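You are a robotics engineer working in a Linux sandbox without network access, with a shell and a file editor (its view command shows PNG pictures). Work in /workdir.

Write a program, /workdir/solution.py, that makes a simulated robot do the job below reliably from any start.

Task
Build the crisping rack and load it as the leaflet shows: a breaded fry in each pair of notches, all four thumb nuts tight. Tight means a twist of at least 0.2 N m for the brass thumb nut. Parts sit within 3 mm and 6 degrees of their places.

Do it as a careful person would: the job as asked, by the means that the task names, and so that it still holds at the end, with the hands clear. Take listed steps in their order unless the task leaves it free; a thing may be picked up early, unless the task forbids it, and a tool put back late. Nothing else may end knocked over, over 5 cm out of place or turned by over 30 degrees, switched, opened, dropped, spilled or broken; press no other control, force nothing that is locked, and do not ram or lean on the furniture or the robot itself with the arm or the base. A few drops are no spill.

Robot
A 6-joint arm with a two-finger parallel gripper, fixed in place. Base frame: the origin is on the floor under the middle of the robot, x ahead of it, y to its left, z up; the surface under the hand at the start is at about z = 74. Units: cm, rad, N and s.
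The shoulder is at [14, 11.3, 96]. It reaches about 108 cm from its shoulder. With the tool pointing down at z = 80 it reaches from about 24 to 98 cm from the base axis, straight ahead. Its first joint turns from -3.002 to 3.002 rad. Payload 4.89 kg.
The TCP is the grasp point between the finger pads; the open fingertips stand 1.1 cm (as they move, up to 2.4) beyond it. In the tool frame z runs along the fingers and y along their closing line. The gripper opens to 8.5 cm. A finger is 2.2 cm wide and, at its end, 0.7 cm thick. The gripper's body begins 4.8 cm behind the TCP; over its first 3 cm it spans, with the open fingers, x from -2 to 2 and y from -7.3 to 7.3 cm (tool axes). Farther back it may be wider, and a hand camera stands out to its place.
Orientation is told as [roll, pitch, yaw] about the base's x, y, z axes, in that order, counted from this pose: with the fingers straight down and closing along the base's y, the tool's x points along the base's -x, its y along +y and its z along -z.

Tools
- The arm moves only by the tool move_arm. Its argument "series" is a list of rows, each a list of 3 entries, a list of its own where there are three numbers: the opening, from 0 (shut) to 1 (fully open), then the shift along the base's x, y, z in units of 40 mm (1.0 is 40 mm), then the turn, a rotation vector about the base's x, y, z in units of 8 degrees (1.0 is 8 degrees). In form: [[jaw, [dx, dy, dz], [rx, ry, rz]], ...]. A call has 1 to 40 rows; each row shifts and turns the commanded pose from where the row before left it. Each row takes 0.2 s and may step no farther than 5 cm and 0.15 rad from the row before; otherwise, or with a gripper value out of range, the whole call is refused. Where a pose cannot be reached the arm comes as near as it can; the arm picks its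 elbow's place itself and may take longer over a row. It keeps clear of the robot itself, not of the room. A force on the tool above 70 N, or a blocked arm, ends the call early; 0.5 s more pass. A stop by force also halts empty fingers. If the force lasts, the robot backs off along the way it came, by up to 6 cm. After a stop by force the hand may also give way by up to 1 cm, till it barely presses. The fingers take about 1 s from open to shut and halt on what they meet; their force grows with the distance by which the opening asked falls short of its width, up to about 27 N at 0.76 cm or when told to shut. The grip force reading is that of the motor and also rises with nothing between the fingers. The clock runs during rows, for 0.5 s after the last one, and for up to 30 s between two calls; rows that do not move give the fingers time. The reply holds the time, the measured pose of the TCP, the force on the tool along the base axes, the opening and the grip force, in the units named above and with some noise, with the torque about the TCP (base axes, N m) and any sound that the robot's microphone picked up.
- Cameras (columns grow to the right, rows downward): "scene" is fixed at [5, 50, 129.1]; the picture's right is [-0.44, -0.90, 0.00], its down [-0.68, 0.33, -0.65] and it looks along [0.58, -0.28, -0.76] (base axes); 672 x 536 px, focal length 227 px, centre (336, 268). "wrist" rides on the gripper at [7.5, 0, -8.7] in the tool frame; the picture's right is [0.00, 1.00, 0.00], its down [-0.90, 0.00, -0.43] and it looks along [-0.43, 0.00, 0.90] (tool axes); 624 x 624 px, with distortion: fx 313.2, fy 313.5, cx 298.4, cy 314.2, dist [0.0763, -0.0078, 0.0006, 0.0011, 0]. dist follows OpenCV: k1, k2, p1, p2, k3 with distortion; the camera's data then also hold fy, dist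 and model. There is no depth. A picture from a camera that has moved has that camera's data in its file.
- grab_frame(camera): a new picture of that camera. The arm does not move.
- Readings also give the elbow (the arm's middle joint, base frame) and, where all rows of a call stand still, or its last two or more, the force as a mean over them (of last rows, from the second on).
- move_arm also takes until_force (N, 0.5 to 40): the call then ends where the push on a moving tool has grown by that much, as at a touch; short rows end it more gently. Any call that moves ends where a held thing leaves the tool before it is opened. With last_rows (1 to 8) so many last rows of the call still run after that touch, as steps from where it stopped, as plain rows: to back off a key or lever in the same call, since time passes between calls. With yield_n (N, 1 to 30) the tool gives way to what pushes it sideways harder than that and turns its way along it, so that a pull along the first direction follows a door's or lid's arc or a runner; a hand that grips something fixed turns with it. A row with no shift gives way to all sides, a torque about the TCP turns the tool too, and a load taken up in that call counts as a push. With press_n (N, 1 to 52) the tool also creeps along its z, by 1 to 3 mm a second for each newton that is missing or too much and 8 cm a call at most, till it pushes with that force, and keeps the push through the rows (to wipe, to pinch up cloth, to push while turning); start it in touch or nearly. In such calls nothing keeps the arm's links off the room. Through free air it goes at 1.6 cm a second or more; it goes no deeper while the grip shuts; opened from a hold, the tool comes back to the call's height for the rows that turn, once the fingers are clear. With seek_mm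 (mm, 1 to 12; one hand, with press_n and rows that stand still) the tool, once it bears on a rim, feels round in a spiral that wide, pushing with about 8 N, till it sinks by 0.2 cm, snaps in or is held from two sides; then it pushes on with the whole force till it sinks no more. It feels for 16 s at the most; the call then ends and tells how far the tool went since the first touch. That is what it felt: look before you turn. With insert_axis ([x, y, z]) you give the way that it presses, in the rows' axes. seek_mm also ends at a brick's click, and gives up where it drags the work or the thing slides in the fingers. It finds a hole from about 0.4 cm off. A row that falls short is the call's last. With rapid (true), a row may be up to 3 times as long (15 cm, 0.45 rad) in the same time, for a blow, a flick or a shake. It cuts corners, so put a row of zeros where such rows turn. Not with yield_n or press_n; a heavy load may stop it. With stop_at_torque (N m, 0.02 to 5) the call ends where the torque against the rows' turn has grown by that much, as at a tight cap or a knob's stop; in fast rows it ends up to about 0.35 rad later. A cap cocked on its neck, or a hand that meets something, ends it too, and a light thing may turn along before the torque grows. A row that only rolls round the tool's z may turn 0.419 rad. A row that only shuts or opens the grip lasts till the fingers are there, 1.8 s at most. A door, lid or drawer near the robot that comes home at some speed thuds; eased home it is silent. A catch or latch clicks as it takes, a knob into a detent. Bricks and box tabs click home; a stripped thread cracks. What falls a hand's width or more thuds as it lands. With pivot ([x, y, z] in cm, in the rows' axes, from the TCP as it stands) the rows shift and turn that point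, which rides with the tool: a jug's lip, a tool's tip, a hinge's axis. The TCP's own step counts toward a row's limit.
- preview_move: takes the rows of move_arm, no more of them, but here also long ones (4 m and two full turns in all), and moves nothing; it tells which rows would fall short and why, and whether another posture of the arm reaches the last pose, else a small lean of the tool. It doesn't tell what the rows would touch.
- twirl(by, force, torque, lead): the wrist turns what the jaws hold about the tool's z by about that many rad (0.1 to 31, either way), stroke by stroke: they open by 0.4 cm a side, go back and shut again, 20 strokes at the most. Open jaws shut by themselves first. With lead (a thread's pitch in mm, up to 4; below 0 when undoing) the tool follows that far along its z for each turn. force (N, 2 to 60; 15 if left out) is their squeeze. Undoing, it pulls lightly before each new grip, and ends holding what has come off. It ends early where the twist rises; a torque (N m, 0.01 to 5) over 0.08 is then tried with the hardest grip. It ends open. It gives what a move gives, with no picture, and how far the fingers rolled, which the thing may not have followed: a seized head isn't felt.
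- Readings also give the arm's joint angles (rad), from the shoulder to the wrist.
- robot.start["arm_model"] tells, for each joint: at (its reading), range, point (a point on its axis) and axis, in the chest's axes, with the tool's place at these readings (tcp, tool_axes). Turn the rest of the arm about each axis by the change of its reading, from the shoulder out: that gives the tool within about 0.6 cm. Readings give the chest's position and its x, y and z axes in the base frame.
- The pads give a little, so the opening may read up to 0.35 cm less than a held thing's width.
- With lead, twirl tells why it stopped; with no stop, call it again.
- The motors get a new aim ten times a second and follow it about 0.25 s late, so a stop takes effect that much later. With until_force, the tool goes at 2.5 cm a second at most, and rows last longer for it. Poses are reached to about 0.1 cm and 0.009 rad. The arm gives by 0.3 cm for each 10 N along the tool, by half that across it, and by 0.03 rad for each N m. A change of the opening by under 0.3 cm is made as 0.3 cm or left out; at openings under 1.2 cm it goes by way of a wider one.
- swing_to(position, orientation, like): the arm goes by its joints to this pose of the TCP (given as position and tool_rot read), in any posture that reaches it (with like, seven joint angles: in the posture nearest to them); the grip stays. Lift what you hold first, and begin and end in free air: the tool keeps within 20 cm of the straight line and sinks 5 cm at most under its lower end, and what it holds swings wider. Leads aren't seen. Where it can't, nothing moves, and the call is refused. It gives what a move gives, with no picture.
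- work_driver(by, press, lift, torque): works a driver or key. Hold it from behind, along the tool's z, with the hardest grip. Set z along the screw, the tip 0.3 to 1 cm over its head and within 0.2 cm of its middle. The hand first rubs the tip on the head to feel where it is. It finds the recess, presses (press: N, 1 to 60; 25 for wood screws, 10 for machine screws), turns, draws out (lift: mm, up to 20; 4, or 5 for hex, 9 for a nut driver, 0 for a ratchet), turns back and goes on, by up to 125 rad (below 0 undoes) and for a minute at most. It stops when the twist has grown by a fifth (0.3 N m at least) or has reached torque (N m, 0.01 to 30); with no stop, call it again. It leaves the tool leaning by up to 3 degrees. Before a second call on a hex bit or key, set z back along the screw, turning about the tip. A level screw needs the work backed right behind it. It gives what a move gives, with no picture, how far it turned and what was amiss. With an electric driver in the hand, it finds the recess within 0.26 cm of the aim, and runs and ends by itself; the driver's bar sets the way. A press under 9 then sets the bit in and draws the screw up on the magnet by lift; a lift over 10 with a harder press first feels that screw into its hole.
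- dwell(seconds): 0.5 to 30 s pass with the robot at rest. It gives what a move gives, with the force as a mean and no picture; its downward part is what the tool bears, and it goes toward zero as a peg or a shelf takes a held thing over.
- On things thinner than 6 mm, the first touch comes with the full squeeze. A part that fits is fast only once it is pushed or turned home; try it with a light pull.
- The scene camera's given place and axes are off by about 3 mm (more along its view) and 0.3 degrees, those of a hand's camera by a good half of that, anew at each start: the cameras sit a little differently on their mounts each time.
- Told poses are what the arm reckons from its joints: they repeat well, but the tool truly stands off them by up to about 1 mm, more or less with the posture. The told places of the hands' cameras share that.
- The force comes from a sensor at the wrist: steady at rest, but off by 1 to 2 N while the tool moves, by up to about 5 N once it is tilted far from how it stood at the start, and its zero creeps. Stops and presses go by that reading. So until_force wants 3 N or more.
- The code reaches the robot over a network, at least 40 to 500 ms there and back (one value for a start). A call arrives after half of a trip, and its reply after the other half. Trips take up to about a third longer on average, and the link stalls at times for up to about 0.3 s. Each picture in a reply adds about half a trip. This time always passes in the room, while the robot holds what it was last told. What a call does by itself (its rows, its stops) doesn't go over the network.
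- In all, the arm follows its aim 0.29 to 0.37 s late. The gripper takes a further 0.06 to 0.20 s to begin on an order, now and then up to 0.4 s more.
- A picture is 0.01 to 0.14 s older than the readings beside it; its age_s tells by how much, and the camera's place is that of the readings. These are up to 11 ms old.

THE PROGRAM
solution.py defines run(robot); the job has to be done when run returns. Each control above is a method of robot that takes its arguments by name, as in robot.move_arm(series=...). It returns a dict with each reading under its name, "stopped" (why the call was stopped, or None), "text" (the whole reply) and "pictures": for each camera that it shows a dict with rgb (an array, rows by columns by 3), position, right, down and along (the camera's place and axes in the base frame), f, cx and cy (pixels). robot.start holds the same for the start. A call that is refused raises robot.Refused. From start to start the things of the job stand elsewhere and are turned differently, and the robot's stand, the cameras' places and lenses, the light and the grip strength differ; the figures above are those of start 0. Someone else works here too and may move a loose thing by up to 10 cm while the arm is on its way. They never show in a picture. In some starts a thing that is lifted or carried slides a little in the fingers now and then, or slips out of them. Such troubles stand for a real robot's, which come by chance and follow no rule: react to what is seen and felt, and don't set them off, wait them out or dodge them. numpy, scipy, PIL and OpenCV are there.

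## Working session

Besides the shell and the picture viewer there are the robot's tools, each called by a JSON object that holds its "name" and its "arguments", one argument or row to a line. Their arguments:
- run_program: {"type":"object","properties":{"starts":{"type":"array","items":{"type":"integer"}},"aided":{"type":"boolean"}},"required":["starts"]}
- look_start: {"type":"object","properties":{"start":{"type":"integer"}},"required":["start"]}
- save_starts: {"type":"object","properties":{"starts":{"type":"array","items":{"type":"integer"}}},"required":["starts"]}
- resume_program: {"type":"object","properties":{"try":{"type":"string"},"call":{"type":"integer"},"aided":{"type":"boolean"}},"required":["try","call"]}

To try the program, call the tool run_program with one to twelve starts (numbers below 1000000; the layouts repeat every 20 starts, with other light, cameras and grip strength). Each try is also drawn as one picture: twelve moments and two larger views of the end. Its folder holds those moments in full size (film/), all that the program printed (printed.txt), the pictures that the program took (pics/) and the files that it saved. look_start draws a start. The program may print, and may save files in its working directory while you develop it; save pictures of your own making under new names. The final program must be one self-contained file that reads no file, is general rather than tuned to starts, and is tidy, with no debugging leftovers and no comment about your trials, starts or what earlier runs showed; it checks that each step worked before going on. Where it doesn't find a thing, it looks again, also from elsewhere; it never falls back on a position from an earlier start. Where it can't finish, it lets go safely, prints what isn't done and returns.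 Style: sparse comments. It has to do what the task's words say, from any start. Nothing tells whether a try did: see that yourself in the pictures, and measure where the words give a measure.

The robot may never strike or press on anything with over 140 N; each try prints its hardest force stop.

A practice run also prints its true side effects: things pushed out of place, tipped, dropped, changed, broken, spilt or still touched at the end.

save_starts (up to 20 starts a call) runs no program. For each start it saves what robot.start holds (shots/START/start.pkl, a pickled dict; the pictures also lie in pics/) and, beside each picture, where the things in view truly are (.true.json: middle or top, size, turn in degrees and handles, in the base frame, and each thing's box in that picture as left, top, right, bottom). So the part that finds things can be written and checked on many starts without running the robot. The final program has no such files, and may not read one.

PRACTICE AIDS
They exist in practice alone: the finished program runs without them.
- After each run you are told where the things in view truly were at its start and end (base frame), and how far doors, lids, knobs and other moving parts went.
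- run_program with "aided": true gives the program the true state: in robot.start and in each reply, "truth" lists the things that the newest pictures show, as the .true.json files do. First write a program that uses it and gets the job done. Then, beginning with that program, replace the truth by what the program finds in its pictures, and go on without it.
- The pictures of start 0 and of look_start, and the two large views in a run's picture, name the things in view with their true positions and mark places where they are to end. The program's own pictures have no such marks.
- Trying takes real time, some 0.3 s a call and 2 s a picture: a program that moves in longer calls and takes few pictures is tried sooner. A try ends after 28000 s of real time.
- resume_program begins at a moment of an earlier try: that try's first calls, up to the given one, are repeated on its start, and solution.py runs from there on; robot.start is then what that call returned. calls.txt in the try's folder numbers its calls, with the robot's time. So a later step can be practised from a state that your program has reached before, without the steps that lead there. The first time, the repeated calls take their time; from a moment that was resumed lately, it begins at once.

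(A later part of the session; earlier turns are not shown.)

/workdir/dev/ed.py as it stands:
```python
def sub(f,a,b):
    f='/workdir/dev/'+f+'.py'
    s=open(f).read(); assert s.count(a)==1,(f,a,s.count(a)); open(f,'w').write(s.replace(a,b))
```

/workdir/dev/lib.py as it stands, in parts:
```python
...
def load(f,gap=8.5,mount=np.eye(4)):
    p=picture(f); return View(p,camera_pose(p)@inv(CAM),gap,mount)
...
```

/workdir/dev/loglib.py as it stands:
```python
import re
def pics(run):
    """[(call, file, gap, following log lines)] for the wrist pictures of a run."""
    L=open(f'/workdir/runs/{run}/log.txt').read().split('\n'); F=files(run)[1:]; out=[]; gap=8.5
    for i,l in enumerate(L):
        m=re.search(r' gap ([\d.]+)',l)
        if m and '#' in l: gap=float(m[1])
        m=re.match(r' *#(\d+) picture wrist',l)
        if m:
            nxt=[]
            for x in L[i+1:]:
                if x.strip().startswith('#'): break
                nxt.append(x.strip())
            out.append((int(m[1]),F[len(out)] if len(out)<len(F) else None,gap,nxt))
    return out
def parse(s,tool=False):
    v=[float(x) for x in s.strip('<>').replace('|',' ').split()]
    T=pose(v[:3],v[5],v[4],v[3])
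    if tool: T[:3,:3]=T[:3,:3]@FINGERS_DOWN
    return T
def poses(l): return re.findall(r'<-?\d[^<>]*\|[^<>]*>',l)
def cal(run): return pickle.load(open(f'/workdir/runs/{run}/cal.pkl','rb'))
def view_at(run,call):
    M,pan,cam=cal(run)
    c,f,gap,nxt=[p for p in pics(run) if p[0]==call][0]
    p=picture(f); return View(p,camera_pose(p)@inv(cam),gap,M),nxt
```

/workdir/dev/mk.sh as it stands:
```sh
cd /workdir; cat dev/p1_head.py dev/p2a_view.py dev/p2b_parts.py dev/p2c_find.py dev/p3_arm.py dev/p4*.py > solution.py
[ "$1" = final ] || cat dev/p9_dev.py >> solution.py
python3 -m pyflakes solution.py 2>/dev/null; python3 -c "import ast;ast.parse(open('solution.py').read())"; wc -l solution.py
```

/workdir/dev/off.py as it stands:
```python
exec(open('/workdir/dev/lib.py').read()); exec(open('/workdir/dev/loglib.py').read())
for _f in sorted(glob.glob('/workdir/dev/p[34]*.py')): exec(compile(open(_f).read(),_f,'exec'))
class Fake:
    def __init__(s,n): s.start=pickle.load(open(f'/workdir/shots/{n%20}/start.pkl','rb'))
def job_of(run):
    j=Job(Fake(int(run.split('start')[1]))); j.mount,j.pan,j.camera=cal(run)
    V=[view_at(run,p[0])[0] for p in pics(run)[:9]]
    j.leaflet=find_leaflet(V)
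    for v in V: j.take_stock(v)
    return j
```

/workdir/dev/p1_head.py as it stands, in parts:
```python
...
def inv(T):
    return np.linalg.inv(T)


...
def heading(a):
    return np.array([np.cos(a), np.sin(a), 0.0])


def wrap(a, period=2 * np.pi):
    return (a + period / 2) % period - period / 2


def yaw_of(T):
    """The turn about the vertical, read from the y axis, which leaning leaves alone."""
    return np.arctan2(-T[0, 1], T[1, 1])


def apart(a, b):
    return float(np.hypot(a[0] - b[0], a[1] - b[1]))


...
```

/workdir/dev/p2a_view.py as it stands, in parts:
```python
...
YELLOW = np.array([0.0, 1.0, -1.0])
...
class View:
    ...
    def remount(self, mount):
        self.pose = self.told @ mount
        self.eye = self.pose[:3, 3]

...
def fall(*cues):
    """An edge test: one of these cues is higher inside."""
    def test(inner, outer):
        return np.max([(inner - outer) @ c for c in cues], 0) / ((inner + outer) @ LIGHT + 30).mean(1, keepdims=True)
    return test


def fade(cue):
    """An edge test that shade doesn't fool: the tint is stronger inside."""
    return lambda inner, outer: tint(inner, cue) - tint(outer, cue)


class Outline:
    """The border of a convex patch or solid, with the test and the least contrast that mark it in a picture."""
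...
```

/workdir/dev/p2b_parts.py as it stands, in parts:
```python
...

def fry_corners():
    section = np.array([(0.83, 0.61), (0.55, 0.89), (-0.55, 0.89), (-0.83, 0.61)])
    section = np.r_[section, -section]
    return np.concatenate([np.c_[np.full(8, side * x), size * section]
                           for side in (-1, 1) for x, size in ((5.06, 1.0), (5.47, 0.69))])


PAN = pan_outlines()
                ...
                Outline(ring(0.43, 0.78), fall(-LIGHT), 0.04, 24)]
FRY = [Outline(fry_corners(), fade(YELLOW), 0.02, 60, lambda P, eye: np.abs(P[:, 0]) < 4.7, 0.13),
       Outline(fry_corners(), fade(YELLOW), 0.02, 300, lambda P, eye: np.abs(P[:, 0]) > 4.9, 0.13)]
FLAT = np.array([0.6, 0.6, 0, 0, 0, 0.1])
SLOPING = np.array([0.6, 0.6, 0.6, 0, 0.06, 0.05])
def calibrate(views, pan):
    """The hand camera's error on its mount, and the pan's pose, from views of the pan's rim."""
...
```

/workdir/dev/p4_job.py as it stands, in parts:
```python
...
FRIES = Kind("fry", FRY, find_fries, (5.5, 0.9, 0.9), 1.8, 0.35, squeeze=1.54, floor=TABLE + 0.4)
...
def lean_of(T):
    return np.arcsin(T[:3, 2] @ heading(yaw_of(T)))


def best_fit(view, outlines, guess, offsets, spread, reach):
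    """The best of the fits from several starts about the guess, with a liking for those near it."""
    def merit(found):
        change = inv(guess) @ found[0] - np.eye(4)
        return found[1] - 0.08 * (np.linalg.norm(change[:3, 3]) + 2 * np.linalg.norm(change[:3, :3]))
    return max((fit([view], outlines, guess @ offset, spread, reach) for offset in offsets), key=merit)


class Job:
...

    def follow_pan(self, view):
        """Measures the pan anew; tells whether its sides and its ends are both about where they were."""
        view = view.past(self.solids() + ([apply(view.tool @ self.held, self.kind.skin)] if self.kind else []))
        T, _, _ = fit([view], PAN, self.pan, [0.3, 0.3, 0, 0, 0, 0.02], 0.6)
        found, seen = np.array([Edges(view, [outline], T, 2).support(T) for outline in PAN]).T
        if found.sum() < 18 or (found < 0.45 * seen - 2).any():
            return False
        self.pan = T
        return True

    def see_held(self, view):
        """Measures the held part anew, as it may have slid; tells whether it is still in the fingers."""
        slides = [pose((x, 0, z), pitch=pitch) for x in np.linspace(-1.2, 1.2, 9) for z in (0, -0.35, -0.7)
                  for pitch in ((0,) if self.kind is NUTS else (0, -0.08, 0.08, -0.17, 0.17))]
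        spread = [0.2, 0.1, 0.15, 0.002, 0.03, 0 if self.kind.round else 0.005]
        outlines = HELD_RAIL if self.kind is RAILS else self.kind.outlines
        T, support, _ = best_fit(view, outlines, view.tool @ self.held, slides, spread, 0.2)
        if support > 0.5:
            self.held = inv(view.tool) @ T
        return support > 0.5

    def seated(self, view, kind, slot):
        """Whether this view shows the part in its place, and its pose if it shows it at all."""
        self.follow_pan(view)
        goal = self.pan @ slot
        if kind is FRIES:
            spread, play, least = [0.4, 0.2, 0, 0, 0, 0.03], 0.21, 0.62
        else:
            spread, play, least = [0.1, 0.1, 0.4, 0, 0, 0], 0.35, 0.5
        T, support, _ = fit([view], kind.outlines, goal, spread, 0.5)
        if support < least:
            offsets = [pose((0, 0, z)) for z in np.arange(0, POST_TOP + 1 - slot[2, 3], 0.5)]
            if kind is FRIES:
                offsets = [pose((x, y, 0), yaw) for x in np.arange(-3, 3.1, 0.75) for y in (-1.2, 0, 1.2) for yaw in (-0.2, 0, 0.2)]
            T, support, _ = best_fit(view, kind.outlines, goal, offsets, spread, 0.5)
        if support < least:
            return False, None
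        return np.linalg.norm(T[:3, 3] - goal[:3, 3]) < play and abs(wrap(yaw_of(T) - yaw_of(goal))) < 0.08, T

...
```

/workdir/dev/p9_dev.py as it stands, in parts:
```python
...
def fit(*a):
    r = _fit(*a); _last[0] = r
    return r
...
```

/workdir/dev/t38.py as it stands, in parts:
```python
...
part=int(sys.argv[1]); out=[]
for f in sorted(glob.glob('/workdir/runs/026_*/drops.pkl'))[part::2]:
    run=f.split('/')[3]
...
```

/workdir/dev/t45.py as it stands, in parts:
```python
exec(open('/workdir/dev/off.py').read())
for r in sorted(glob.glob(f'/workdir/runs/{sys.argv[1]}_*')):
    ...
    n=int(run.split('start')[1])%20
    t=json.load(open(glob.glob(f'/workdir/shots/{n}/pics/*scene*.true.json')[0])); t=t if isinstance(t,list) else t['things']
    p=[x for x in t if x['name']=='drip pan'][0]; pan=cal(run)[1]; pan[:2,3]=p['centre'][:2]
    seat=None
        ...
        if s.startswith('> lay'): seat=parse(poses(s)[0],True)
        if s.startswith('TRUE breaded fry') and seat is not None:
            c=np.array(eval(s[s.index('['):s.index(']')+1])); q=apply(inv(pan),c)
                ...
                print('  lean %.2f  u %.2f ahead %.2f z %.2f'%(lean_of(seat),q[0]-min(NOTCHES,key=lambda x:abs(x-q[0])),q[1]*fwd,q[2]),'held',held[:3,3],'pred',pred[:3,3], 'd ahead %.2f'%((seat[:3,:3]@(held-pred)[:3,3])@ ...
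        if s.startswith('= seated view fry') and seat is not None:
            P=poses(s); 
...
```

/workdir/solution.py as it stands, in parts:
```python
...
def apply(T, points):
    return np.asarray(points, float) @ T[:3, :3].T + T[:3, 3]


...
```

View /workdir/dev/a.jpg

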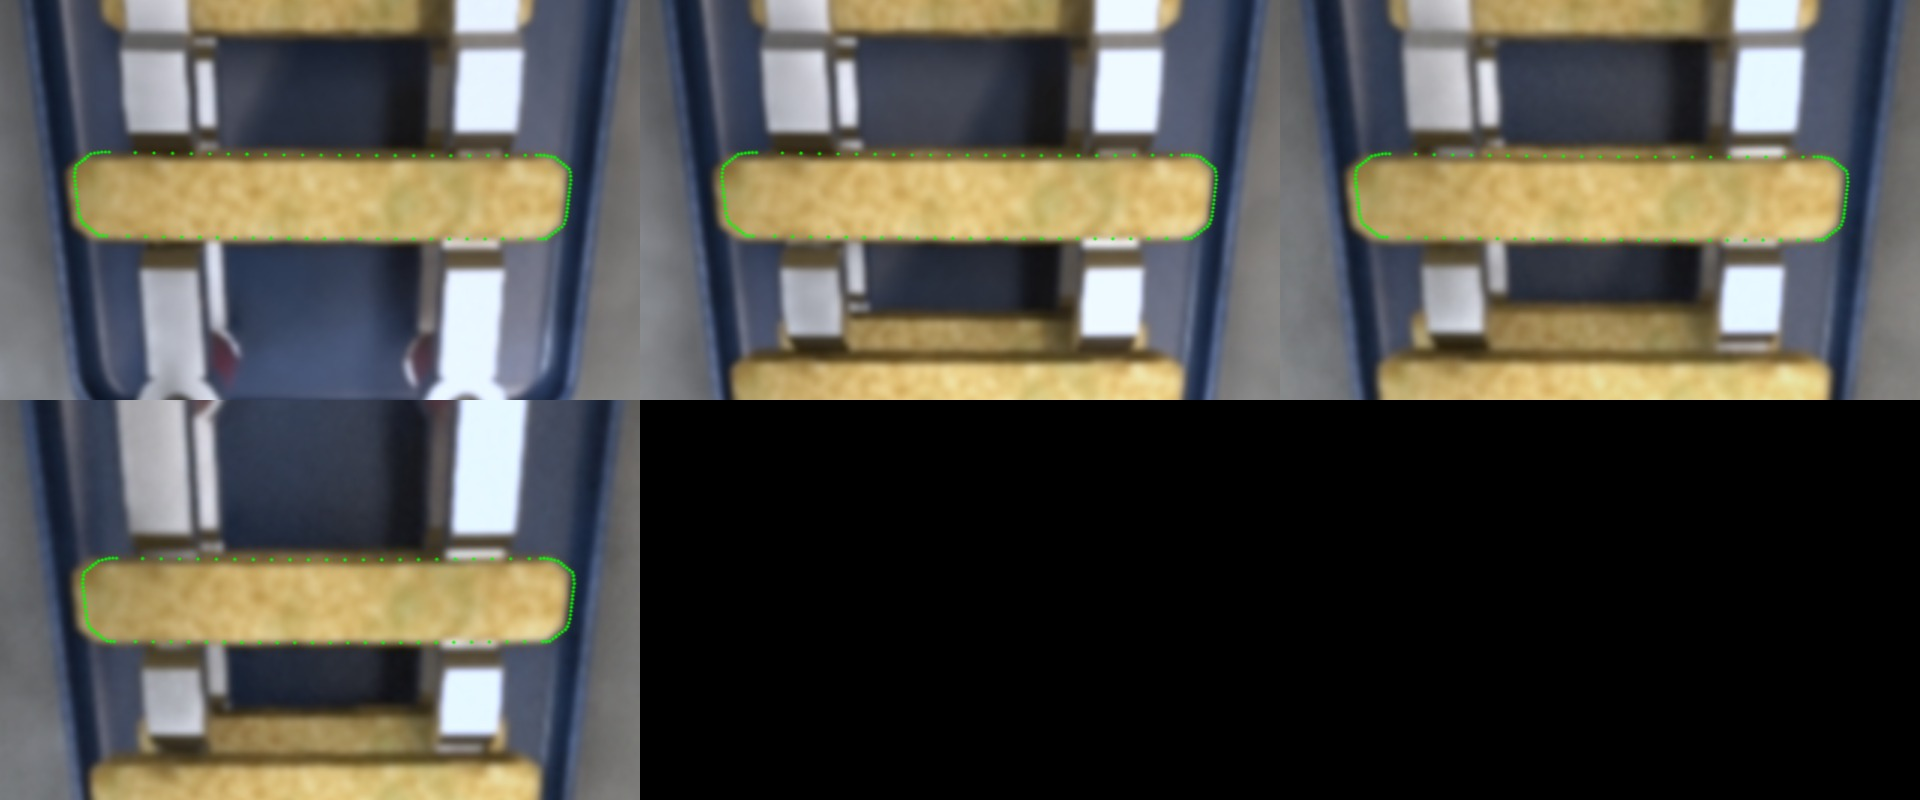

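```bash
cd /workdir; cat > dev/t46.py <<'E'
exec(open('/workdir/dev/off.py').read())
data=[]
for r in sorted(glob.glob('/workdir/runs/032_*')+glob.glob('/workdir/runs/031_start20[78]')+glob.glob('/workdir/runs/031_start4')+glob.glob('/workdir/runs/026_*')):
    run=r.split('/')[-1]; known=[]
    n=int(run.split('start')[1])%20
    t=json.load(open(glob.glob(f'/workdir/shots/{n}/pics/*scene*.true.json')[0])); t=t if isinstance(t,list) else t['things']
    tp=np.array([x for x in t if x['name']=='drip pan'][0]['centre'])
    M,pan0,cam=cal(run)
    M2,pan0,_=calibrate([view_at(run,p[0])[0] for p in pics(run)[:9]],pan0)
    for c,f,gap,nxt in pics(run):
        for s in nxt:
            if s.startswith('TRUE breaded fry'): known.append(np.array(eval(s[s.index('['):s.index(']')+1])))
            if s.startswith('TRUE drip'): tp=np.array(eval(s[s.index('['):s.index(']')+1]))
        for s in [l for l in nxt if l.startswith('= seated view fry')]:
            if not f: continue
            slot=parse(poses(s)[0]); v=view_at(run,c)[0]; v.remount(M2)
            pan=parse(poses([l for l in nxt if 'follow_pan' in l][0])[0])
            near=[k for k in known if np.linalg.norm(k-(pan@slot)[:3,3])<1]
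            if near:
                pan=fit([v],PAN,pan,[0.3,0.3,0,0,0,0.02],0.6)[0]
                goal=pan@slot; tr=goal[:3,0]@(near[-1]-tp); 
                rel=wrap(yaw_of(v.tool)-yaw_of(goal)); h=v.tool[2,3]-goal[2,3]
                data.append((v,goal,tr,rel,h,slot[2,3]))
pickle.dump(data,open('/tmp/fry.pkl','wb')); print(len(data))
E
python3 dev/t46.py; cat > dev/t47.py <<'E'
exec(open('/workdir/dev/off.py').read())
data=pickle.load(open('/tmp/fry.pkl','rb'))
def O(test,c,rough=0.13,grow=0):
    C=fry_corners(); C=C+np.sign(C)*[grow,0,0]
    return [Outline(C,test,c,60,lambda P,eye:np.abs(P[:,0])<4.7,rough),Outline(C,test,c,300,lambda P,eye:np.abs(P[:,0])>4.9+grow,rough)]
for name,o in (('fade',FRY),('fall',O(fall(YELLOW),0.02)),('fall .04',O(fall(YELLOW),0.04)),('fall grow',O(fall(YELLOW),0.02,0.13,0.04)),('fall shrink',O(fall(YELLOW),0.02,0.13,-0.04)),('fall r.2',O(fall(YELLOW),0.02,0.2)),('fade r.25',O(fade(YELLOW),0.02,0.25))):
    R=[]
    for v,goal,tr,rel,h,z in data:
        T,sup,seen=fit([v],o,goal,[0.4,0.2,0,0,0,0.03],0.5)
        e=(inv(goal)@T)[0,3]-tr
        R.append((abs(np.sin(rel))>0.7,h>20,z>5,e*np.sign(np.cos(rel)+np.sin(rel)),sup))
    R=np.array(R); print(name)
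    for k in np.unique(R[:,:3],axis=0):
        m=(R[:,:3]==k).all(1); print('  cross,high,upper',k,m.sum(),'mean %.3f sd %.3f max %.2f sup %.2f min %.2f'%(R[m,3].mean(),R[m,3].std(),np.abs(R[m,3]).max(),R[m,4].mean(),R[m,4].min()))
E
python3 dev/t47.py
```

```text
125
fade
  cross,high,upper [0. 0. 0.] 38 mean -0.016 sd 0.041 max 0.13 sup 0.91 min 0.79
  cross,high,upper [0. 0. 1.] 30 mean -0.032 sd 0.045 max 0.11 sup 0.79 min 0.63
  cross,high,upper [1. 0. 0.] 22 mean -0.048 sd 0.035 max 0.12 sup 0.86 min 0.66
  cross,high,upper [1. 0. 1.] 35 mean -0.134 sd 0.082 max 0.30 sup 0.65 min 0.56
fall
  cross,high,upper [0. 0. 0.] 38 mean 0.008 sd 0.041 max 0.10 sup 1.00 min 1.00
  cross,high,upper [0. 0. 1.] 30 mean -0.000 sd 0.041 max 0.09 sup 1.00 min 0.98
  cross,high,upper [1. 0. 0.] 22 mean -0.041 sd 0.025 max 0.09 sup 1.00 min 1.00
  cross,high,upper [1. 0. 1.] 35 mean -0.029 sd 0.042 max 0.14 sup 0.94 min 0.90
fall .04
  cross,high,upper [0. 0. 0.] 38 mean 0.008 sd 0.041 max 0.10 sup 1.00 min 1.00
  cross,high,upper [0. 0. 1.] 30 mean -0.000 sd 0.041 max 0.09 sup 0.99 min 0.98
  cross,high,upper [1. 0. 0.] 22 mean -0.041 sd 0.025 max 0.09 sup 1.00 min 1.00
  cross,high,upper [1. 0. 1.] 35 mean -0.029 sd 0.042 max 0.14 sup 0.93 min 0.90
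fall grow
  cross,high,upper [0. 0. 0.] 38 mean 0.030 sd 0.041 max 0.11 sup 1.00 min 1.00
  cross,high,upper [0. 0. 1.] 30 mean 0.022 sd 0.041 max 0.11 sup 1.00 min 0.98
  cross,high,upper [1. 0. 0.] 22 mean -0.041 sd 0.025 max 0.09 sup 1.00 min 1.00
  cross,high,upper [1. 0. 1.] 35 mean -0.027 sd 0.042 max 0.13 sup 0.94 min 0.90
fall shrink
  cross,high,upper [0. 0. 0.] 38 mean -0.026 sd 0.041 max 0.13 sup 1.00 min 0.99
  cross,high,upper [0. 0. 1.] 30 mean -0.034 sd 0.039 max 0.11 sup 0.99 min 0.91
  cross,high,upper [1. 0. 0.] 22 mean -0.042 sd 0.026 max 0.10 sup 1.00 min 1.00
  cross,high,upper [1. 0. 1.] 35 mean -0.050 sd 0.049 max 0.20 sup 0.90 min 0.76
fall r.2
  cross,high,upper [0. 0. 0.] 38 mean 0.008 sd 0.041 max 0.10 sup 1.00 min 1.00
  cross,high,upper [0. 0. 1.] 30 mean 0.000 sd 0.041 max 0.09 sup 1.00 min 0.98
  cross,high,upper [1. 0. 0.] 22 mean -0.041 sd 0.025 max 0.09 sup 1.00 min 1.00
  cross,high,upper [1. 0. 1.] 35 mean -0.028 sd 0.042 max 0.13 sup 0.97 min 0.90
fade r.25
  cross,high,upper [0. 0. 0.] 38 mean -0.014 sd 0.041 max 0.12 sup 0.99 min 0.98
  cross,high,upper [0. 0. 1.] 30 mean -0.024 sd 0.043 max 0.11 sup 0.99 min 0.97
  cross,high,upper [1. 0. 0.] 22 mean -0.028 sd 0.028 max 0.09 sup 1.00 min 0.99
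  cross,high,upper [1. 0. 1.] 35 mean -0.041 sd 0.061 max 0.23 sup 0.95 min 0.77
```

```bash
cd /workdir; cat > dev/t48.py <<'E'
exec(open('/workdir/dev/off.py').read())
def O(test,c,rough=0.13):
    C=fry_corners()
    return [Outline(C,test,c,60,lambda P,eye:np.abs(P[:,0])<4.7,rough),Outline(C,test,c,300,lambda P,eye:np.abs(P[:,0])>4.9,rough)]
both=lambda a,b: 0.5*fade(YELLOW)(a,b)+0.5*fall(YELLOW)(a,b)
cands=(('fade',FRY),('fall',O(fall(YELLOW),0.02)),('both',O(both,0.02)))
H=[];TR=[]
for r in sorted(glob.glob('/workdir/runs/032_*')+glob.glob('/workdir/runs/031_start20[78]')+glob.glob('/workdir/runs/031_start4')+glob.glob('/workdir/runs/025_*')):
    run=r.split('/')[-1]
    n=int(run.split('start')[1])%20
    t=json.load(open(glob.glob(f'/workdir/shots/{n}/pics/*scene*.true.json')[0])); t=t if isinstance(t,list) else t['things']
    fr=[np.array(x['centre']) for x in t if 'fry' in x['name']]
    M,pan0,cam=cal(run)
    M2,pan0,_=calibrate([view_at(run,p[0])[0] for p in pics(run)[:9]],pan0)
    pred=None
    for c,f,gap,nxt in pics(run):
        if not f: continue
        for s in nxt:
            if s.startswith('= close_in fry') and len(poses(s))>2:
                g=parse(poses(s)[-1],True); th=parse(poses(s)[0]); pred=inv(g)@th
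                near=[k for k in fr if apart(k,th[:3,3])<0.5]
                if near:
                    v=view_at(run,c)[0]; v.remount(M2); row=[lean_of(v.tool)]
                    for _,o in cands:
                        T,sup,seen=fit([v],o,th,FLAT,0.5); row+=[(T[:3,3]-near[0])@heading(yaw_of(v.tool)),sup]
                    TR.append(row)
            if s.startswith('= see_held') and pred is not None:
                v=view_at(run,c)[0]; v.remount(M2); row=[lean_of(v.tool)]
                for _,o in cands:
                    T,sup,seen=fit([v],o,v.tool@pred,[0.2, 0.1, 0.15, 0.002, 0.03, 0.005],0.2); d=(T-v.tool@pred)[:3,3]
                    row+=[d@heading(yaw_of(v.tool)),d[2],sup]
                H.append(row); pred=None
            if s.startswith('> fill'): pred=None
H=np.array(H); TR=np.array(TR)
for A in (TR,H):
    for a,b in ((-1,-0.1),(-0.1,0.1),(0.1,0.35),(0.35,0.5),(0.5,0.7)):
        m=(A[:,0]>a)&(A[:,0]<b)
        if m.any(): print(a,b,m.sum(),'med',np.median(A[m,1:],0),'sd',A[m,1:].std(0),'min',A[m,1:].min(0))
    print()
E
python3 dev/t48.py
```

```text
-0.1 0.1 87 med [-0.048  1.    -0.019  1.    -0.037  1.   ] sd [0.054 0.002 0.051 0.    0.052 0.   ] min [-0.185  0.981 -0.143  1.    -0.156  1.   ]
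0.1 0.35 14 med [-0.073  1.    -0.035  0.982 -0.062  1.   ] sd [0.044 0.014 0.044 0.028 0.044 0.014] min [-0.098  0.953 -0.075  0.907 -0.088  0.944]
0.35 0.5 22 med [-0.018  0.989 -0.017  0.973 -0.02   0.995] sd [0.036 0.021 0.037 0.021 0.036 0.017] min [-0.074  0.931 -0.083  0.935 -0.077  0.95 ]
0.5 0.7 8 med [-0.044  0.957 -0.057  0.952 -0.047  0.957] sd [0.046 0.016 0.046 0.02  0.045 0.016] min [-0.093  0.929 -0.098  0.936 -0.096  0.931]

-1 -0.1 2 med [ 0.151  0.221  0.971 -0.005 -0.057  0.975  0.078  0.067  0.973] sd [0.005 0.049 0.013 0.004 0.045 0.013 0.002 0.048 0.014] min [ 0.146  0.172  0.958 -0.009 -0.102  0.961  0.076  0.019  0.959]
-0.1 0.1 92 med [-0.046  0.019  1.     0.008 -0.104  1.    -0.024 -0.035  1.   ] sd [0.049 0.065 0.01  0.048 0.067 0.008 0.048 0.063 0.01 ] min [-0.157 -0.206  0.956 -0.12  -0.322  0.956 -0.137 -0.262  0.956]
0.1 0.35 17 med [ 0.012 -0.04   0.962  0.059 -0.184  0.915  0.026 -0.109  0.91 ] sd [0.064 0.088 0.046 0.048 0.089 0.057 0.052 0.092 0.056] min [-0.154 -0.252  0.874 -0.06  -0.406  0.82  -0.118 -0.331  0.845]
0.35 0.5 22 med [ 0.033 -0.028  0.951  0.112 -0.112  0.931  0.07  -0.075  0.933] sd [0.055 0.11  0.038 0.046 0.106 0.041 0.052 0.112 0.042] min [-0.081 -0.226  0.857  0.014 -0.36   0.83  -0.048 -0.295  0.847]
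0.5 0.7 19 med [ 0.163 -0.095  1.     0.135 -0.084  1.     0.154 -0.088  0.998] sd [0.072 0.063 0.006 0.062 0.059 0.004 0.067 0.062 0.008] min [ 0.04  -0.214  0.978  0.038 -0.201  0.982  0.034 -0.21   0.965]
```

```bash
cd /workdir; python3 - <<'E'
exec(open('/workdir/dev/ed.py').read())
sub('p2b_parts','''def fry_corners():
    section = np.array([(0.83, 0.61), (0.55, 0.89), (-0.55, 0.89), (-0.83, 0.61)])
    section = np.r_[section, -section]
    return np.concatenate([np.c_[np.full(8, side * x), size * section]
                           for side in (-1, 1) for x, size in ((5.06, 1.0), (5.47, 0.69))])
''','''def fry_outlines(test):
    section = np.array([(0.83, 0.61), (0.55, 0.89), (-0.55, 0.89), (-0.83, 0.61)])
    corners = np.concatenate([np.c_[np.full(8, side * x), size * np.r_[section, -section]]
                              for side in (-1, 1) for x, size in ((5.06, 1.0), (5.47, 0.69))])
    return [Outline(corners, test, 0.02, 60, lambda P, eye: np.abs(P[:, 0]) < 4.7, 0.13),
            Outline(corners, test, 0.02, 300, lambda P, eye: np.abs(P[:, 0]) > 4.9, 0.13)]
''')
sub('p2b_parts','''FRY = [Outline(fry_corners(), fade(YELLOW), 0.02, 60, lambda P, eye: np.abs(P[:, 0]) < 4.7, 0.13),
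       Outline(fry_corners(), fade(YELLOW), 0.02, 300, lambda P, eye: np.abs(P[:, 0]) > 4.9, 0.13)]
''','''FRY = fry_outlines(fade(YELLOW))
FRY_OVER_PAN = fry_outlines(fall(YELLOW))
''')
sub('p4_job','''        if support > 0.5:
            self.held = inv(view.tool) @ T
        return support > 0.5
''','''        held = inv(view.tool) @ T
        # A fry is seen nearly end on, so only a clear slide is believed.
        if support > 0.5 and (self.kind is not FRIES or np.abs(held - self.held)[:3].max(0) @ (2, 0, 0, 1) > 0.33):
            self.held = held
        return support > 0.5
''')
sub('p4_job','''            spread, play, least = [0.4, 0.2, 0, 0, 0, 0.03], 0.21, 0.62
        else:
            spread, play, least = [0.1, 0.1, 0.4, 0, 0, 0], 0.35, 0.5
        T, support, _ = fit([view], kind.outlines, goal, spread, 0.5)
''','''            outlines, spread, play, least = FRY_OVER_PAN, [0.4, 0.2, 0, 0, 0, 0.03], 0.21, 0.7
        else:
            outlines, spread, play, least = kind.outlines, [0.1, 0.1, 0.4, 0, 0, 0], 0.35, 0.5
        T, support, _ = fit([view], outlines, goal, spread, 0.5)
''')
sub('p4_job','best_fit(view, kind.outlines, goal, offsets, spread, 0.5)','best_fit(view, outlines, goal, offsets, spread, 0.5)')
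E
grep -n "see_held" -A14 dev/p4_job.py | sed -n 1,18p
```

```text
278:    def see_held(self, view):
279-        """Measures the held part anew, as it may have slid; tells whether it is still in the fingers."""
280-        slides = [pose((x, 0, z), pitch=pitch) for x in np.linspace(-1.2, 1.2, 9) for z in (0, -0.35, -0.7)
281-                  for pitch in ((0,) if self.kind is NUTS else (0, -0.08, 0.08, -0.17, 0.17))]
282-        spread = [0.2, 0.1, 0.15, 0.002, 0.03, 0 if self.kind.round else 0.005]
283-        outlines = HELD_RAIL if self.kind is RAILS else self.kind.outlines
284-        T, support, _ = best_fit(view, outlines, view.tool @ self.held, slides, spread, 0.2)
285-        held = inv(view.tool) @ T
286-        # A fry is seen nearly end on, so only a clear slide is believed.
287-        if support > 0.5 and (self.kind is not FRIES or np.abs(held - self.held)[:3].max(0) @ (2, 0, 0, 1) > 0.33):
288-            self.held = held
289-        return support > 0.5
290-
291-    def seated(self, view, kind, slot):
292-        """Whether this view shows the part in its place, and its pose if it shows it at all."""
--
572:            if not self.see_held(view):
573-                return None
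```

```bash
cd /workdir; python3 - <<'E'
exec(open('/workdir/dev/ed.py').read())
sub('p4_job','''        held = inv(view.tool) @ T
        # A fry is seen nearly end on, so only a clear slide is believed.
        if support > 0.5 and (self.kind is not FRIES or np.abs(held - self.held)[:3].max(0) @ (2, 0, 0, 1) > 0.33):
            self.held = held
''','''        slid = np.linalg.norm(apply(T - view.tool @ self.held, self.kind.skin), axis=1).max()
        # A fry is seen nearly end on, so only a clear slide is believed.
        if support > 0.5 and (self.kind is not FRIES or slid > 0.35):
            self.held = inv(view.tool) @ T
''')
E
cat dev/exp8.py; cat dev/rec2.py; sh dev/mk.sh; cat dev/exp8.py >> solution.py
```

```text
_line_up = Job.line_up
_state = {}
def _lu(job, slot, turn):
    rng = _state.setdefault('rng', np.random.default_rng(int(abs(job.robot.start["position"][0]) * 1000) + SEED))
    key = len(job.built)
    if job.kind is RAILS and key not in _state and key in (0, 1, 10):
        _state[key] = 1
        start = job.arm.aim
        over_pan = rng.random() < (0.25, 0.35, 0.6)[min(key, 2)]
        job.rise()
        if over_pan:
            seat = job.pan @ pose((rng.uniform(-7, 7), rng.uniform(-7, 7), 9), rng.uniform(-0.5, 0.5) + turn) @ inv(job.held)
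            job.travel(job.raised(job.within_reach(seat)))
        else:
            T = shifted(start, UP * rng.uniform(6, 9)) @ pose(roll=rng.choice([-1, 1]) * rng.uniform(0.4, 0.75))
            T = pose(T[:3, 3], rng.uniform(-0.25, 0.25)) @ pose(-T[:3, 3]) @ T
            job.arm.move(T, step=2.0)
        job.arm.grip(5.0)
        here = job.arm.aim
        job.arm.move(tool_pose(here[:3, 3] + 3 * UP, yaw_of(here)))
        job.arm.grip(0.0)
        _log('DROP', over_pan)
        return None
    return _line_up(job, slot, turn)
Job.line_up = _lu
def _build(job):
    job.survey()
    for _, kind, slots in STEPS[:3]:
        job.do_step(kind, slots)
    job.built.append((RAILS, job.fill(RAILS, UPPER_RAILS)))
Job.build = _build
SEED = 1
import sys,re,glob
for f in sorted(glob.glob(f'/workdir/runs/{sys.argv[1]}_*/log.txt')):
    s=f.split('/')[3].split('start')[1]
    if len(sys.argv)>2 and s not in sys.argv[2:]: continue
    out=[]; inpd=False
    for l in open(f):
        l=l.strip()
        if l.startswith('DROP'): out.append('\n  DROP'+l[4:6])
        m=re.match(r'> pick (\D+)<',l)
        if m and 'rail' in m[1]: out.append({'rail':'R','stray rail':'Y','fallen rail':'S','upturned rail':'D'}[m[1]])
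        elif m and ' ' in m[1].replace('thumb nut',''): out.append(m[1])
        if l.startswith('< pick -> False'): out.append('(x)')
        if l.startswith('= examine') and 'False' in l: out.append('(ex)')
        if l.startswith('> put_down'): inpd=True
        if l.startswith('< put_down'): inpd=False
        if inpd and l.startswith('= lower'): out.append('[%s]'%l.split()[-1])
        if 'left the tool' in l: out.append('SLIP')
        if l.startswith('< fill') and '<0.00' in l: out.append('ok')
        if l.startswith('> review'): out.append('review')
        if l.startswith('< place -> False') and not out[-1].startswith('\n'): out.append('placeX')
        if 'Traceback' in l: out.append('CRASH')
    print(s,' '.join(out))
1609 solution.py
```

{"name": "run_program", "arguments": {
  "starts": [0,15,5,2,4,9],
  "aided": true
}}

```text
start 0: the program ran to its end; ended at 536 s after 257 calls; force stops 0; side effects: none; picture: runs/033_start0/film.png
truly, at the start (base frame, cm): drip pan middle [54.5, 25.3, 79.6], turned -40.0 degrees; notched rail middle [17.3, 33.2, 74.9], turned -36.0 degrees; rack spacer middle [28.9, 49.4, 76.0], turned 177.0 degrees; notched rail middle [22.3, 37.1, 74.9], turned -46.0 degrees; rack spacer middle [33.9, 62.7, 76.0], turned 103.0 degrees; notched rail middle [26.5, 41.9, 74.9], turned -35.0 degrees; rack spacer middle [52.3, 48.1, 76.0], turned -71.0 degrees; notched rail middle [43.4, 57.4, 74.9], turned -121.0 degrees; rack spacer middle [28.8, 21.3, 76.0], turned 179.0 degrees; breaded fry middle [67.8, 0.8, 75.3], turned -47.0 degrees; breaded fry middle [71.2, -3.2, 75.3], turned -51.0 degrees; breaded fry middle [74.5, -7.1, 75.3], turned -48.0 degrees; breaded fry middle [77.9, -11.1, 75.3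], turned -52.0 degrees; breaded fry middle [78.0, 9.5, 75.3], turned -50.0 degrees; breaded fry middle [81.3, 5.5, 75.3], turned -46.0 degrees; breaded fry middle [84.7, 1.6, 75.3], turned -51.0 degrees
truly, at the end (base frame, cm): drip pan middle [54.5, 25.3, 79.6], turned -40.0 degrees; notched rail middle [17.3, 33.2, 74.9], turned -36.0 degrees; rack spacer middle [60.9, 15.1, 80.0], turned 144.0 degrees; notched rail middle [56.8, 28.0, 82.9], turned 140.0 degrees; rack spacer middle [65.6, 20.6, 80.0], turned 92.0 degrees; notched rail middle [52.2, 22.5, 77.1], turned -40.0 degrees; rack spacer middle [48.1, 35.5, 80.0], turned -61.0 degrees; notched rail middle [56.8, 28.0, 77.1], turned 140.0 degrees; rack spacer middle [43.4, 30.0, 80.0], turned -154.0 degrees; breaded fry middle [56.1, 23.8, 77.9], turned -40.0 degrees; breaded fry middle [49.4, 29.6, 77.9], turned -40.0 degrees; breaded fry middle [74.5, -7.1, 75.3], turned -48.0 degrees; breaded fry middle [77.9, -11.1, 75.3], turned -52.0 degrees; breaded fry middle [59.4, 21.0, 77.9], turned -41.0 degrees; breaded fry middle [52.7, 26.7, 77.9], turned -40.0 degrees; breaded fry middle [84.7, 1.6, 75.3], turned -51.0 degrees
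Not done: 2 of the upper rails, 4 of the thumb nuts, 4 of the upper fries

start 15: the program ran to its end; ended at 633 s after 291 calls; force stops 0; side effects: none; picture: runs/033_start15/film.png
truly, at the start (base frame, cm): drip pan middle [63.7, 21.6, 79.6], turned -48.0 degrees; notched rail middle [25.9, 29.8, 74.9], turned -46.0 degrees; rack spacer middle [59.9, 43.7, 76.0], turned 19.0 degrees; notched rail middle [31.6, 32.7, 74.9], turned -48.0 degrees; rack spacer middle [55.4, 40.8, 76.0], turned -79.0 degrees; notched rail middle [37.4, 37.3, 74.9], turned -37.0 degrees; rack spacer middle [40.4, 56.4, 76.0], turned -50.0 degrees; notched rail middle [42.0, 44.8, 74.9], turned -34.0 degrees; rack spacer middle [43.9, 20.3, 76.0], turned -98.0 degrees; breaded fry middle [74.1, -5.3, 75.3], turned -32.0 degrees; breaded fry middle [78.4, -8.2, 75.3], turned -36.0 degrees; breaded fry middle [82.7, -11.1, 75.3], turned -33.0 degrees; breaded fry middle [86.9, -14.1, 75.3], turned -37.0 degrees; breaded fry middle [81.7, 5.8, 75.3], turned -35.0 degrees; breaded fry middle [85.9, 2.9, 75.3], turned -31.0 degrees; breaded fry middle [90.2, -0.1, 75.3], turned -36.0 degrees
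truly, at the end (base frame, cm): drip pan middle [63.7, 21.6, 79.6], turned -48.0 degrees; notched rail middle [25.9, 29.8, 74.9], turned -46.0 degrees; rack spacer middle [74.1, 15.4, 80.0], turned 31.0 degrees; notched rail middle [66.4, 24.0, 82.9], turned -48.0 degrees; rack spacer middle [58.7, 32.5, 80.0], turned -70.0 degrees; notched rail middle [61.0, 19.1, 77.1], turned 132.0 degrees; rack spacer middle [68.7, 10.6, 80.0], turned -53.0 degrees; notched rail middle [66.4, 24.0, 77.1], turned -48.0 degrees; rack spacer middle [53.2, 27.7, 80.0], turned -71.0 degrees; breaded fry middle [65.2, 19.9, 77.9], turned -48.0 degrees; breaded fry middle [78.4, -8.2, 75.3], turned -36.0 degrees; breaded fry middle [82.7, -11.1, 75.3], turned -33.0 degrees; breaded fry middle [86.9, -14.1, 75.3], turned -37.0 degrees; breaded fry middle [68.0, 16.6, 77.9], turned -48.0 degrees; breaded fry middle [62.2, 23.1, 77.9], turned -47.0 degrees; breaded fry middle [59.3, 26.4, 77.9], turned -48.0 degrees
Not done: 2 of the upper rails, 4 of the thumb nuts, 4 of the upper fries

start 5: the program ran to its end; ended at 715 s after 290 calls; force stops 0; side effects: none; picture: runs/033_start5/film.png
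truly, at the start (base frame, cm): drip pan middle [56.0, 26.4, 79.6], turned -43.0 degrees; notched rail middle [21.6, 36.4, 74.9], turned -44.0 degrees; rack spacer middle [33.1, 59.5, 76.0], turned -113.0 degrees; notched rail middle [24.7, 41.1, 74.9], turned 131.0 degrees; rack spacer middle [54.6, 49.3, 76.0], turned -41.0 degrees; notched rail middle [31.2, 42.7, 74.9], turned -49.0 degrees; rack spacer middle [42.9, 40.9, 76.0], turned -136.0 degrees; notched rail middle [17.7, 33.3, 74.9], turned 135.0 degrees; rack spacer middle [31.3, 53.0, 76.0], turned 105.0 degrees; breaded fry middle [69.9, 3.1, 75.3], turned -42.0 degrees; breaded fry middle [73.7, -0.5, 75.3], turned -46.0 degrees; breaded fry middle [77.4, -4.1, 75.3], turned -43.0 degrees; breaded fry middle [81.2, -7.7, 75.3], turned -47.0 degrees; breaded fry middle [79.2, 12.8, 75.3], turned -45.0 degrees; breaded fry middle [82.9, 9.2, 75.3], turned -41.0 degrees; breaded fry middle [86.7, 5.6, 75.3], turned -46.0 degrees
truly, at the end (base frame, cm): drip pan middle [56.0, 26.4, 79.6], turned -43.0 degrees; notched rail middle [45.1, 22.7, 76.1], turned 151.0 degrees; rack spacer middle [61.9, 15.9, 80.0], turned -126.0 degrees; notched rail middle [53.6, 23.7, 77.1], turned -43.0 degrees; rack spacer middle [45.1, 31.6, 80.0], turned -20.0 degrees; notched rail middle [58.5, 28.9, 77.1], turned -43.0 degrees; rack spacer middle [50.1, 36.8, 80.0], turned -118.0 degrees; notched rail middle [58.5, 29.0, 82.9], turned -43.0 degrees; rack spacer middle [66.8, 21.1, 80.0], turned 109.0 degrees; breaded fry middle [57.6, 24.9, 77.9], turned -43.0 degrees; breaded fry middle [51.2, 30.8, 77.9], turned -43.0 degrees; breaded fry middle [77.4, -4.1, 75.3], turned -43.0 degrees; breaded fry middle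 [81.2, -7.7, 75.3], turned -47.0 degrees; breaded fry middle [60.9, 21.7, 77.9], turned -42.0 degrees; breaded fry middle [54.4, 27.8, 77.9], turned -43.0 degrees; breaded fry middle [86.7, 5.6, 75.3], turned -46.0 degrees
Not done: 2 of the upper rails, 4 of the thumb nuts, 4 of the upper fries

start 2: the program ran to its end; ended at 557 s after 249 calls; force stops 0; side effects: none; picture: runs/033_start2/film.png
truly, at the start (base frame, cm): drip pan middle [54.5, 24.5, 79.6], turned -43.0 degrees; notched rail middle [25.1, 34.1, 74.9], turned -49.0 degrees; rack spacer middle [58.5, 47.0, 76.0], turned 143.0 degrees; notched rail middle [28.0, 41.1, 74.9], turned -44.0 degrees; rack spacer middle [32.8, 67.6, 76.0], turned 106.0 degrees; notched rail middle [30.3, 46.1, 74.9], turned -43.0 degrees; rack spacer middle [46.9, 50.6, 76.0], turned 105.0 degrees; notched rail middle [35.2, 49.1, 74.9], turned -46.0 degrees; rack spacer middle [44.3, 7.7, 76.0], turned -143.0 degrees; breaded fry middle [69.3, 5.9, 75.3], turned -54.0 degrees; breaded fry middle [72.2, 1.6, 75.3], turned -58.0 degrees; breaded fry middle [75.1, -2.8, 75.3], turned -55.0 degrees; breaded fry middle [78.1, -7.1, 75.3], turned -59.0 degrees; breaded fry middle [80.5, 13.4, 75.3], turned -57.0 degrees; breaded fry middle [83.4, 9.0, 75.3], turned -53.0 degrees; breaded fry middle [86.3, 4.7, 75.3], turned -58.0 degrees
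truly, at the end (base frame, cm): drip pan middle [54.5, 24.5, 79.6], turned -43.0 degrees; notched rail middle [52.1, 21.9, 77.1], turned 137.0 degrees; rack spacer middle [48.7, 35.1, 80.0], turned 160.0 degrees; notched rail middle [57.1, 27.1, 82.9], turned -43.0 degrees; rack spacer middle [65.5, 19.3, 80.0], turned 93.0 degrees; notched rail middle [30.3, 46.1, 74.9], turned -43.0 degrees; rack spacer middle [43.7, 29.8, 80.0], turned 109.0 degrees; notched rail middle [57.0, 27.2, 77.1], turned 137.0 degrees; rack spacer middle [60.5, 14.0, 80.0], turned -81.0 degrees; breaded fry middle [59.3, 20.0, 77.9], turned -43.0 degrees; breaded fry middle [53.0, 26.1, 77.9], turned -43.0 degrees; breaded fry middle [75.1, -2.8, 75.3], turned -55.0 degrees; breaded fry middle [78.1, -7.1, 75.3], turned -59.0 degrees; breaded fry middle [56.1, 23.0, 77.9], turned -43.0 degrees; breaded fry middle [49.7, 29.0, 77.9], turned -43.0 degrees; breaded fry middle [86.3, 4.7, 75.3], turned -58.0 degrees
Not done: 2 of the upper rails, 4 of the thumb nuts, 4 of the upper fries

start 4: the program ran to its end; ended at 912 s after 352 calls; force stops 0; side effects: none; picture: runs/033_start4/film.png
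truly, at the start (base frame, cm): drip pan middle [47.8, 27.6, 79.6], turned -41.0 degrees; notched rail middle [16.2, 41.8, 74.9], turned -48.0 degrees; rack spacer middle [8.9, 40.0, 76.0], turned -132.0 degrees; notched rail middle [31.1, 64.9, 74.9], turned 84.0 degrees; rack spacer middle [34.7, 51.3, 76.0], turned -30.0 degrees; notched rail middle [21.8, 45.7, 74.9], turned -53.0 degrees; rack spacer middle [13.2, 37.8, 76.0], turned -76.0 degrees; notched rail middle [25.9, 51.3, 74.9], turned -46.0 degrees; rack spacer middle [27.7, 29.6, 76.0], turned 171.0 degrees; breaded fry middle [58.1, -2.6, 75.3], turned -38.0 degrees; breaded fry middle [62.1, -5.9, 75.3], turned -42.0 degrees; breaded fry middle [66.1, -9.2, 75.3], turned -39.0 degrees; breaded fry middle [70.1, -12.5, 75.3], turned -43.0 degrees; breaded fry middle [66.6, 7.8, 75.3], turned -41.0 degrees; breaded fry middle [70.6, 4.4, 75.3], turned -37.0 degrees; breaded fry middle [74.6, 1.1, 75.3], turned -42.0 degrees
truly, at the end (base frame, cm): drip pan middle [47.8, 27.6, 79.6], turned -41.0 degrees; notched rail middle [45.4, 24.9, 77.1], turned -41.0 degrees; rack spacer middle [8.9, 40.0, 76.0], turned -132.0 degrees; notched rail middle [50.2, 30.3, 77.1], turned -41.0 degrees; rack spacer middle [34.7, 51.3, 76.0], turned -30.0 degrees; notched rail middle [19.1, 42.9, 74.9], turned -44.0 degrees; rack spacer middle [13.2, 37.8, 76.0], turned -76.0 degrees; notched rail middle [45.8, 29.8, 76.2], turned 137.0 degrees; rack spacer middle [27.7, 29.6, 76.0], turned 171.0 degrees; breaded fry middle [49.4, 26.1, 77.9], turned -41.0 degrees; breaded fry middle [46.1, 29.0, 77.9], turned -41.0 degrees; breaded fry middle [66.1, -9.2, 75.3], turned -39.0 degrees; breaded fry middle [70.1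, -12.5, 75.3], turned -43.0 degrees; breaded fry middle [52.7, 23.3, 77.9], turned -41.0 degrees; breaded fry middle [70.6, 4.4, 75.3], turned -37.0 degrees; breaded fry middle [74.6, 1.1, 75.3], turned -42.0 degrees
Stopped: no fry is to be seen where the hand can take it
Not done: 1 of the lower fries, 4 of the spacers, 2 of the upper rails, 4 of the thumb nuts, 4 of the upper fries

start 9: the program ran to its end; ended at 680 s after 299 calls; force stops 0; side effects: none; picture: runs/033_start9/film.png
truly, at the start (base frame, cm): drip pan middle [52.8, 29.6, 79.6], turned -45.0 degrees; notched rail middle [17.0, 39.8, 74.9], turned -56.0 degrees; rack spacer middle [53.4, 46.5, 76.0], turned -175.0 degrees; notched rail middle [21.4, 45.6, 74.9], turned -47.0 degrees; rack spacer middle [45.0, 54.6, 76.0], turned -133.0 degrees; notched rail middle [49.7, 67.5, 74.9], turned 44.0 degrees; rack spacer middle [30.6, 66.5, 76.0], turned 41.0 degrees; notched rail middle [33.3, 53.1, 74.9], turned -39.0 degrees; rack spacer middle [31.6, 41.4, 76.0], turned -129.0 degrees; breaded fry middle [65.5, 10.0, 75.3], turned -53.0 degrees; breaded fry middle [68.5, 5.8, 75.3], turned -57.0 degrees; breaded fry middle [71.5, 1.5, 75.3], turned -54.0 degrees; breaded fry middle [74.5, -2.7, 75.3], turned -58.0 degrees; breaded fry middle [76.4, 17.8, 75.3], turned -56.0 degrees; breaded fry middle [79.4, 13.5, 75.3], turned -52.0 degrees; breaded fry middle [82.4, 9.3, 75.3], turned -57.0 degrees
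truly, at the end (base frame, cm): drip pan middle [52.8, 29.6, 79.6], turned -45.0 degrees; notched rail middle [17.0, 39.8, 74.9], turned -56.0 degrees; rack spacer middle [47.2, 40.2, 80.0], turned -146.0 degrees; notched rail middle [55.3, 32.2, 82.9], turned 135.0 degrees; rack spacer middle [63.6, 24.1, 80.0], turned -133.0 degrees; notched rail middle [55.4, 32.2, 77.1], turned 136.0 degrees; rack spacer middle [58.5, 18.9, 80.0], turned 23.0 degrees; notched rail middle [50.3, 27.0, 77.1], turned 135.0 degrees; rack spacer middle [42.1, 35.0, 80.0], turned -127.0 degrees; breaded fry middle [57.5, 24.9, 77.9], turned -44.0 degrees; breaded fry middle [51.2, 31.2, 77.9], turned -45.0 degrees; breaded fry middle [71.5, 1.5, 75.3], turned -54.0 degrees; breaded fry middle [74.5, -2.7, 75.3], turned -58.0 degrees; breaded fry middle [54.4, 28.1, 77.9], turned -45.0 degrees; breaded fry middle [48.1, 34.2, 77.9], turned -45.0 degrees; breaded fry middle [82.4, 9.3, 75.3], turned -57.0 degrees
Not done: 2 of the upper rails, 4 of the thumb nuts, 4 of the upper fries
```

```bash
cd /workdir; python3 dev/rec2.py 033
```

```text
0 R (x) R 
  DROP F S [0.30] R ok R 
  DROP T R ok (x) R 
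  DROP T Y [0.25] review R ok
15 R 
  DROP F R ok R 
  DROP F D [0.32] S [0.27] R ok R 
  DROP T review S [0.30] R ok
2 R 
  DROP F R ok R 
  DROP F S [0.25] R ok R 
  DROP T Y [0.26] review R ok
4 R 
  DROP F S [0.33] S [0.35] S [0.30] S [0.33] S [0.29] S [0.31] S [0.33] S SLIP S [0.25] S [0.26] S SLIP R ok R 
  DROP T R ok
5 R 
  DROP T Y [0.27] R ok R 
  DROP F D [0.36] S [0.25] R ok R 
  DROP T review Y ok
9 R 
  DROP T Y [0.42] R ok R 
  DROP F D [0.35] S [0.27] R ok R 
  DROP T review S [0.09] S [0.26] R ok
```

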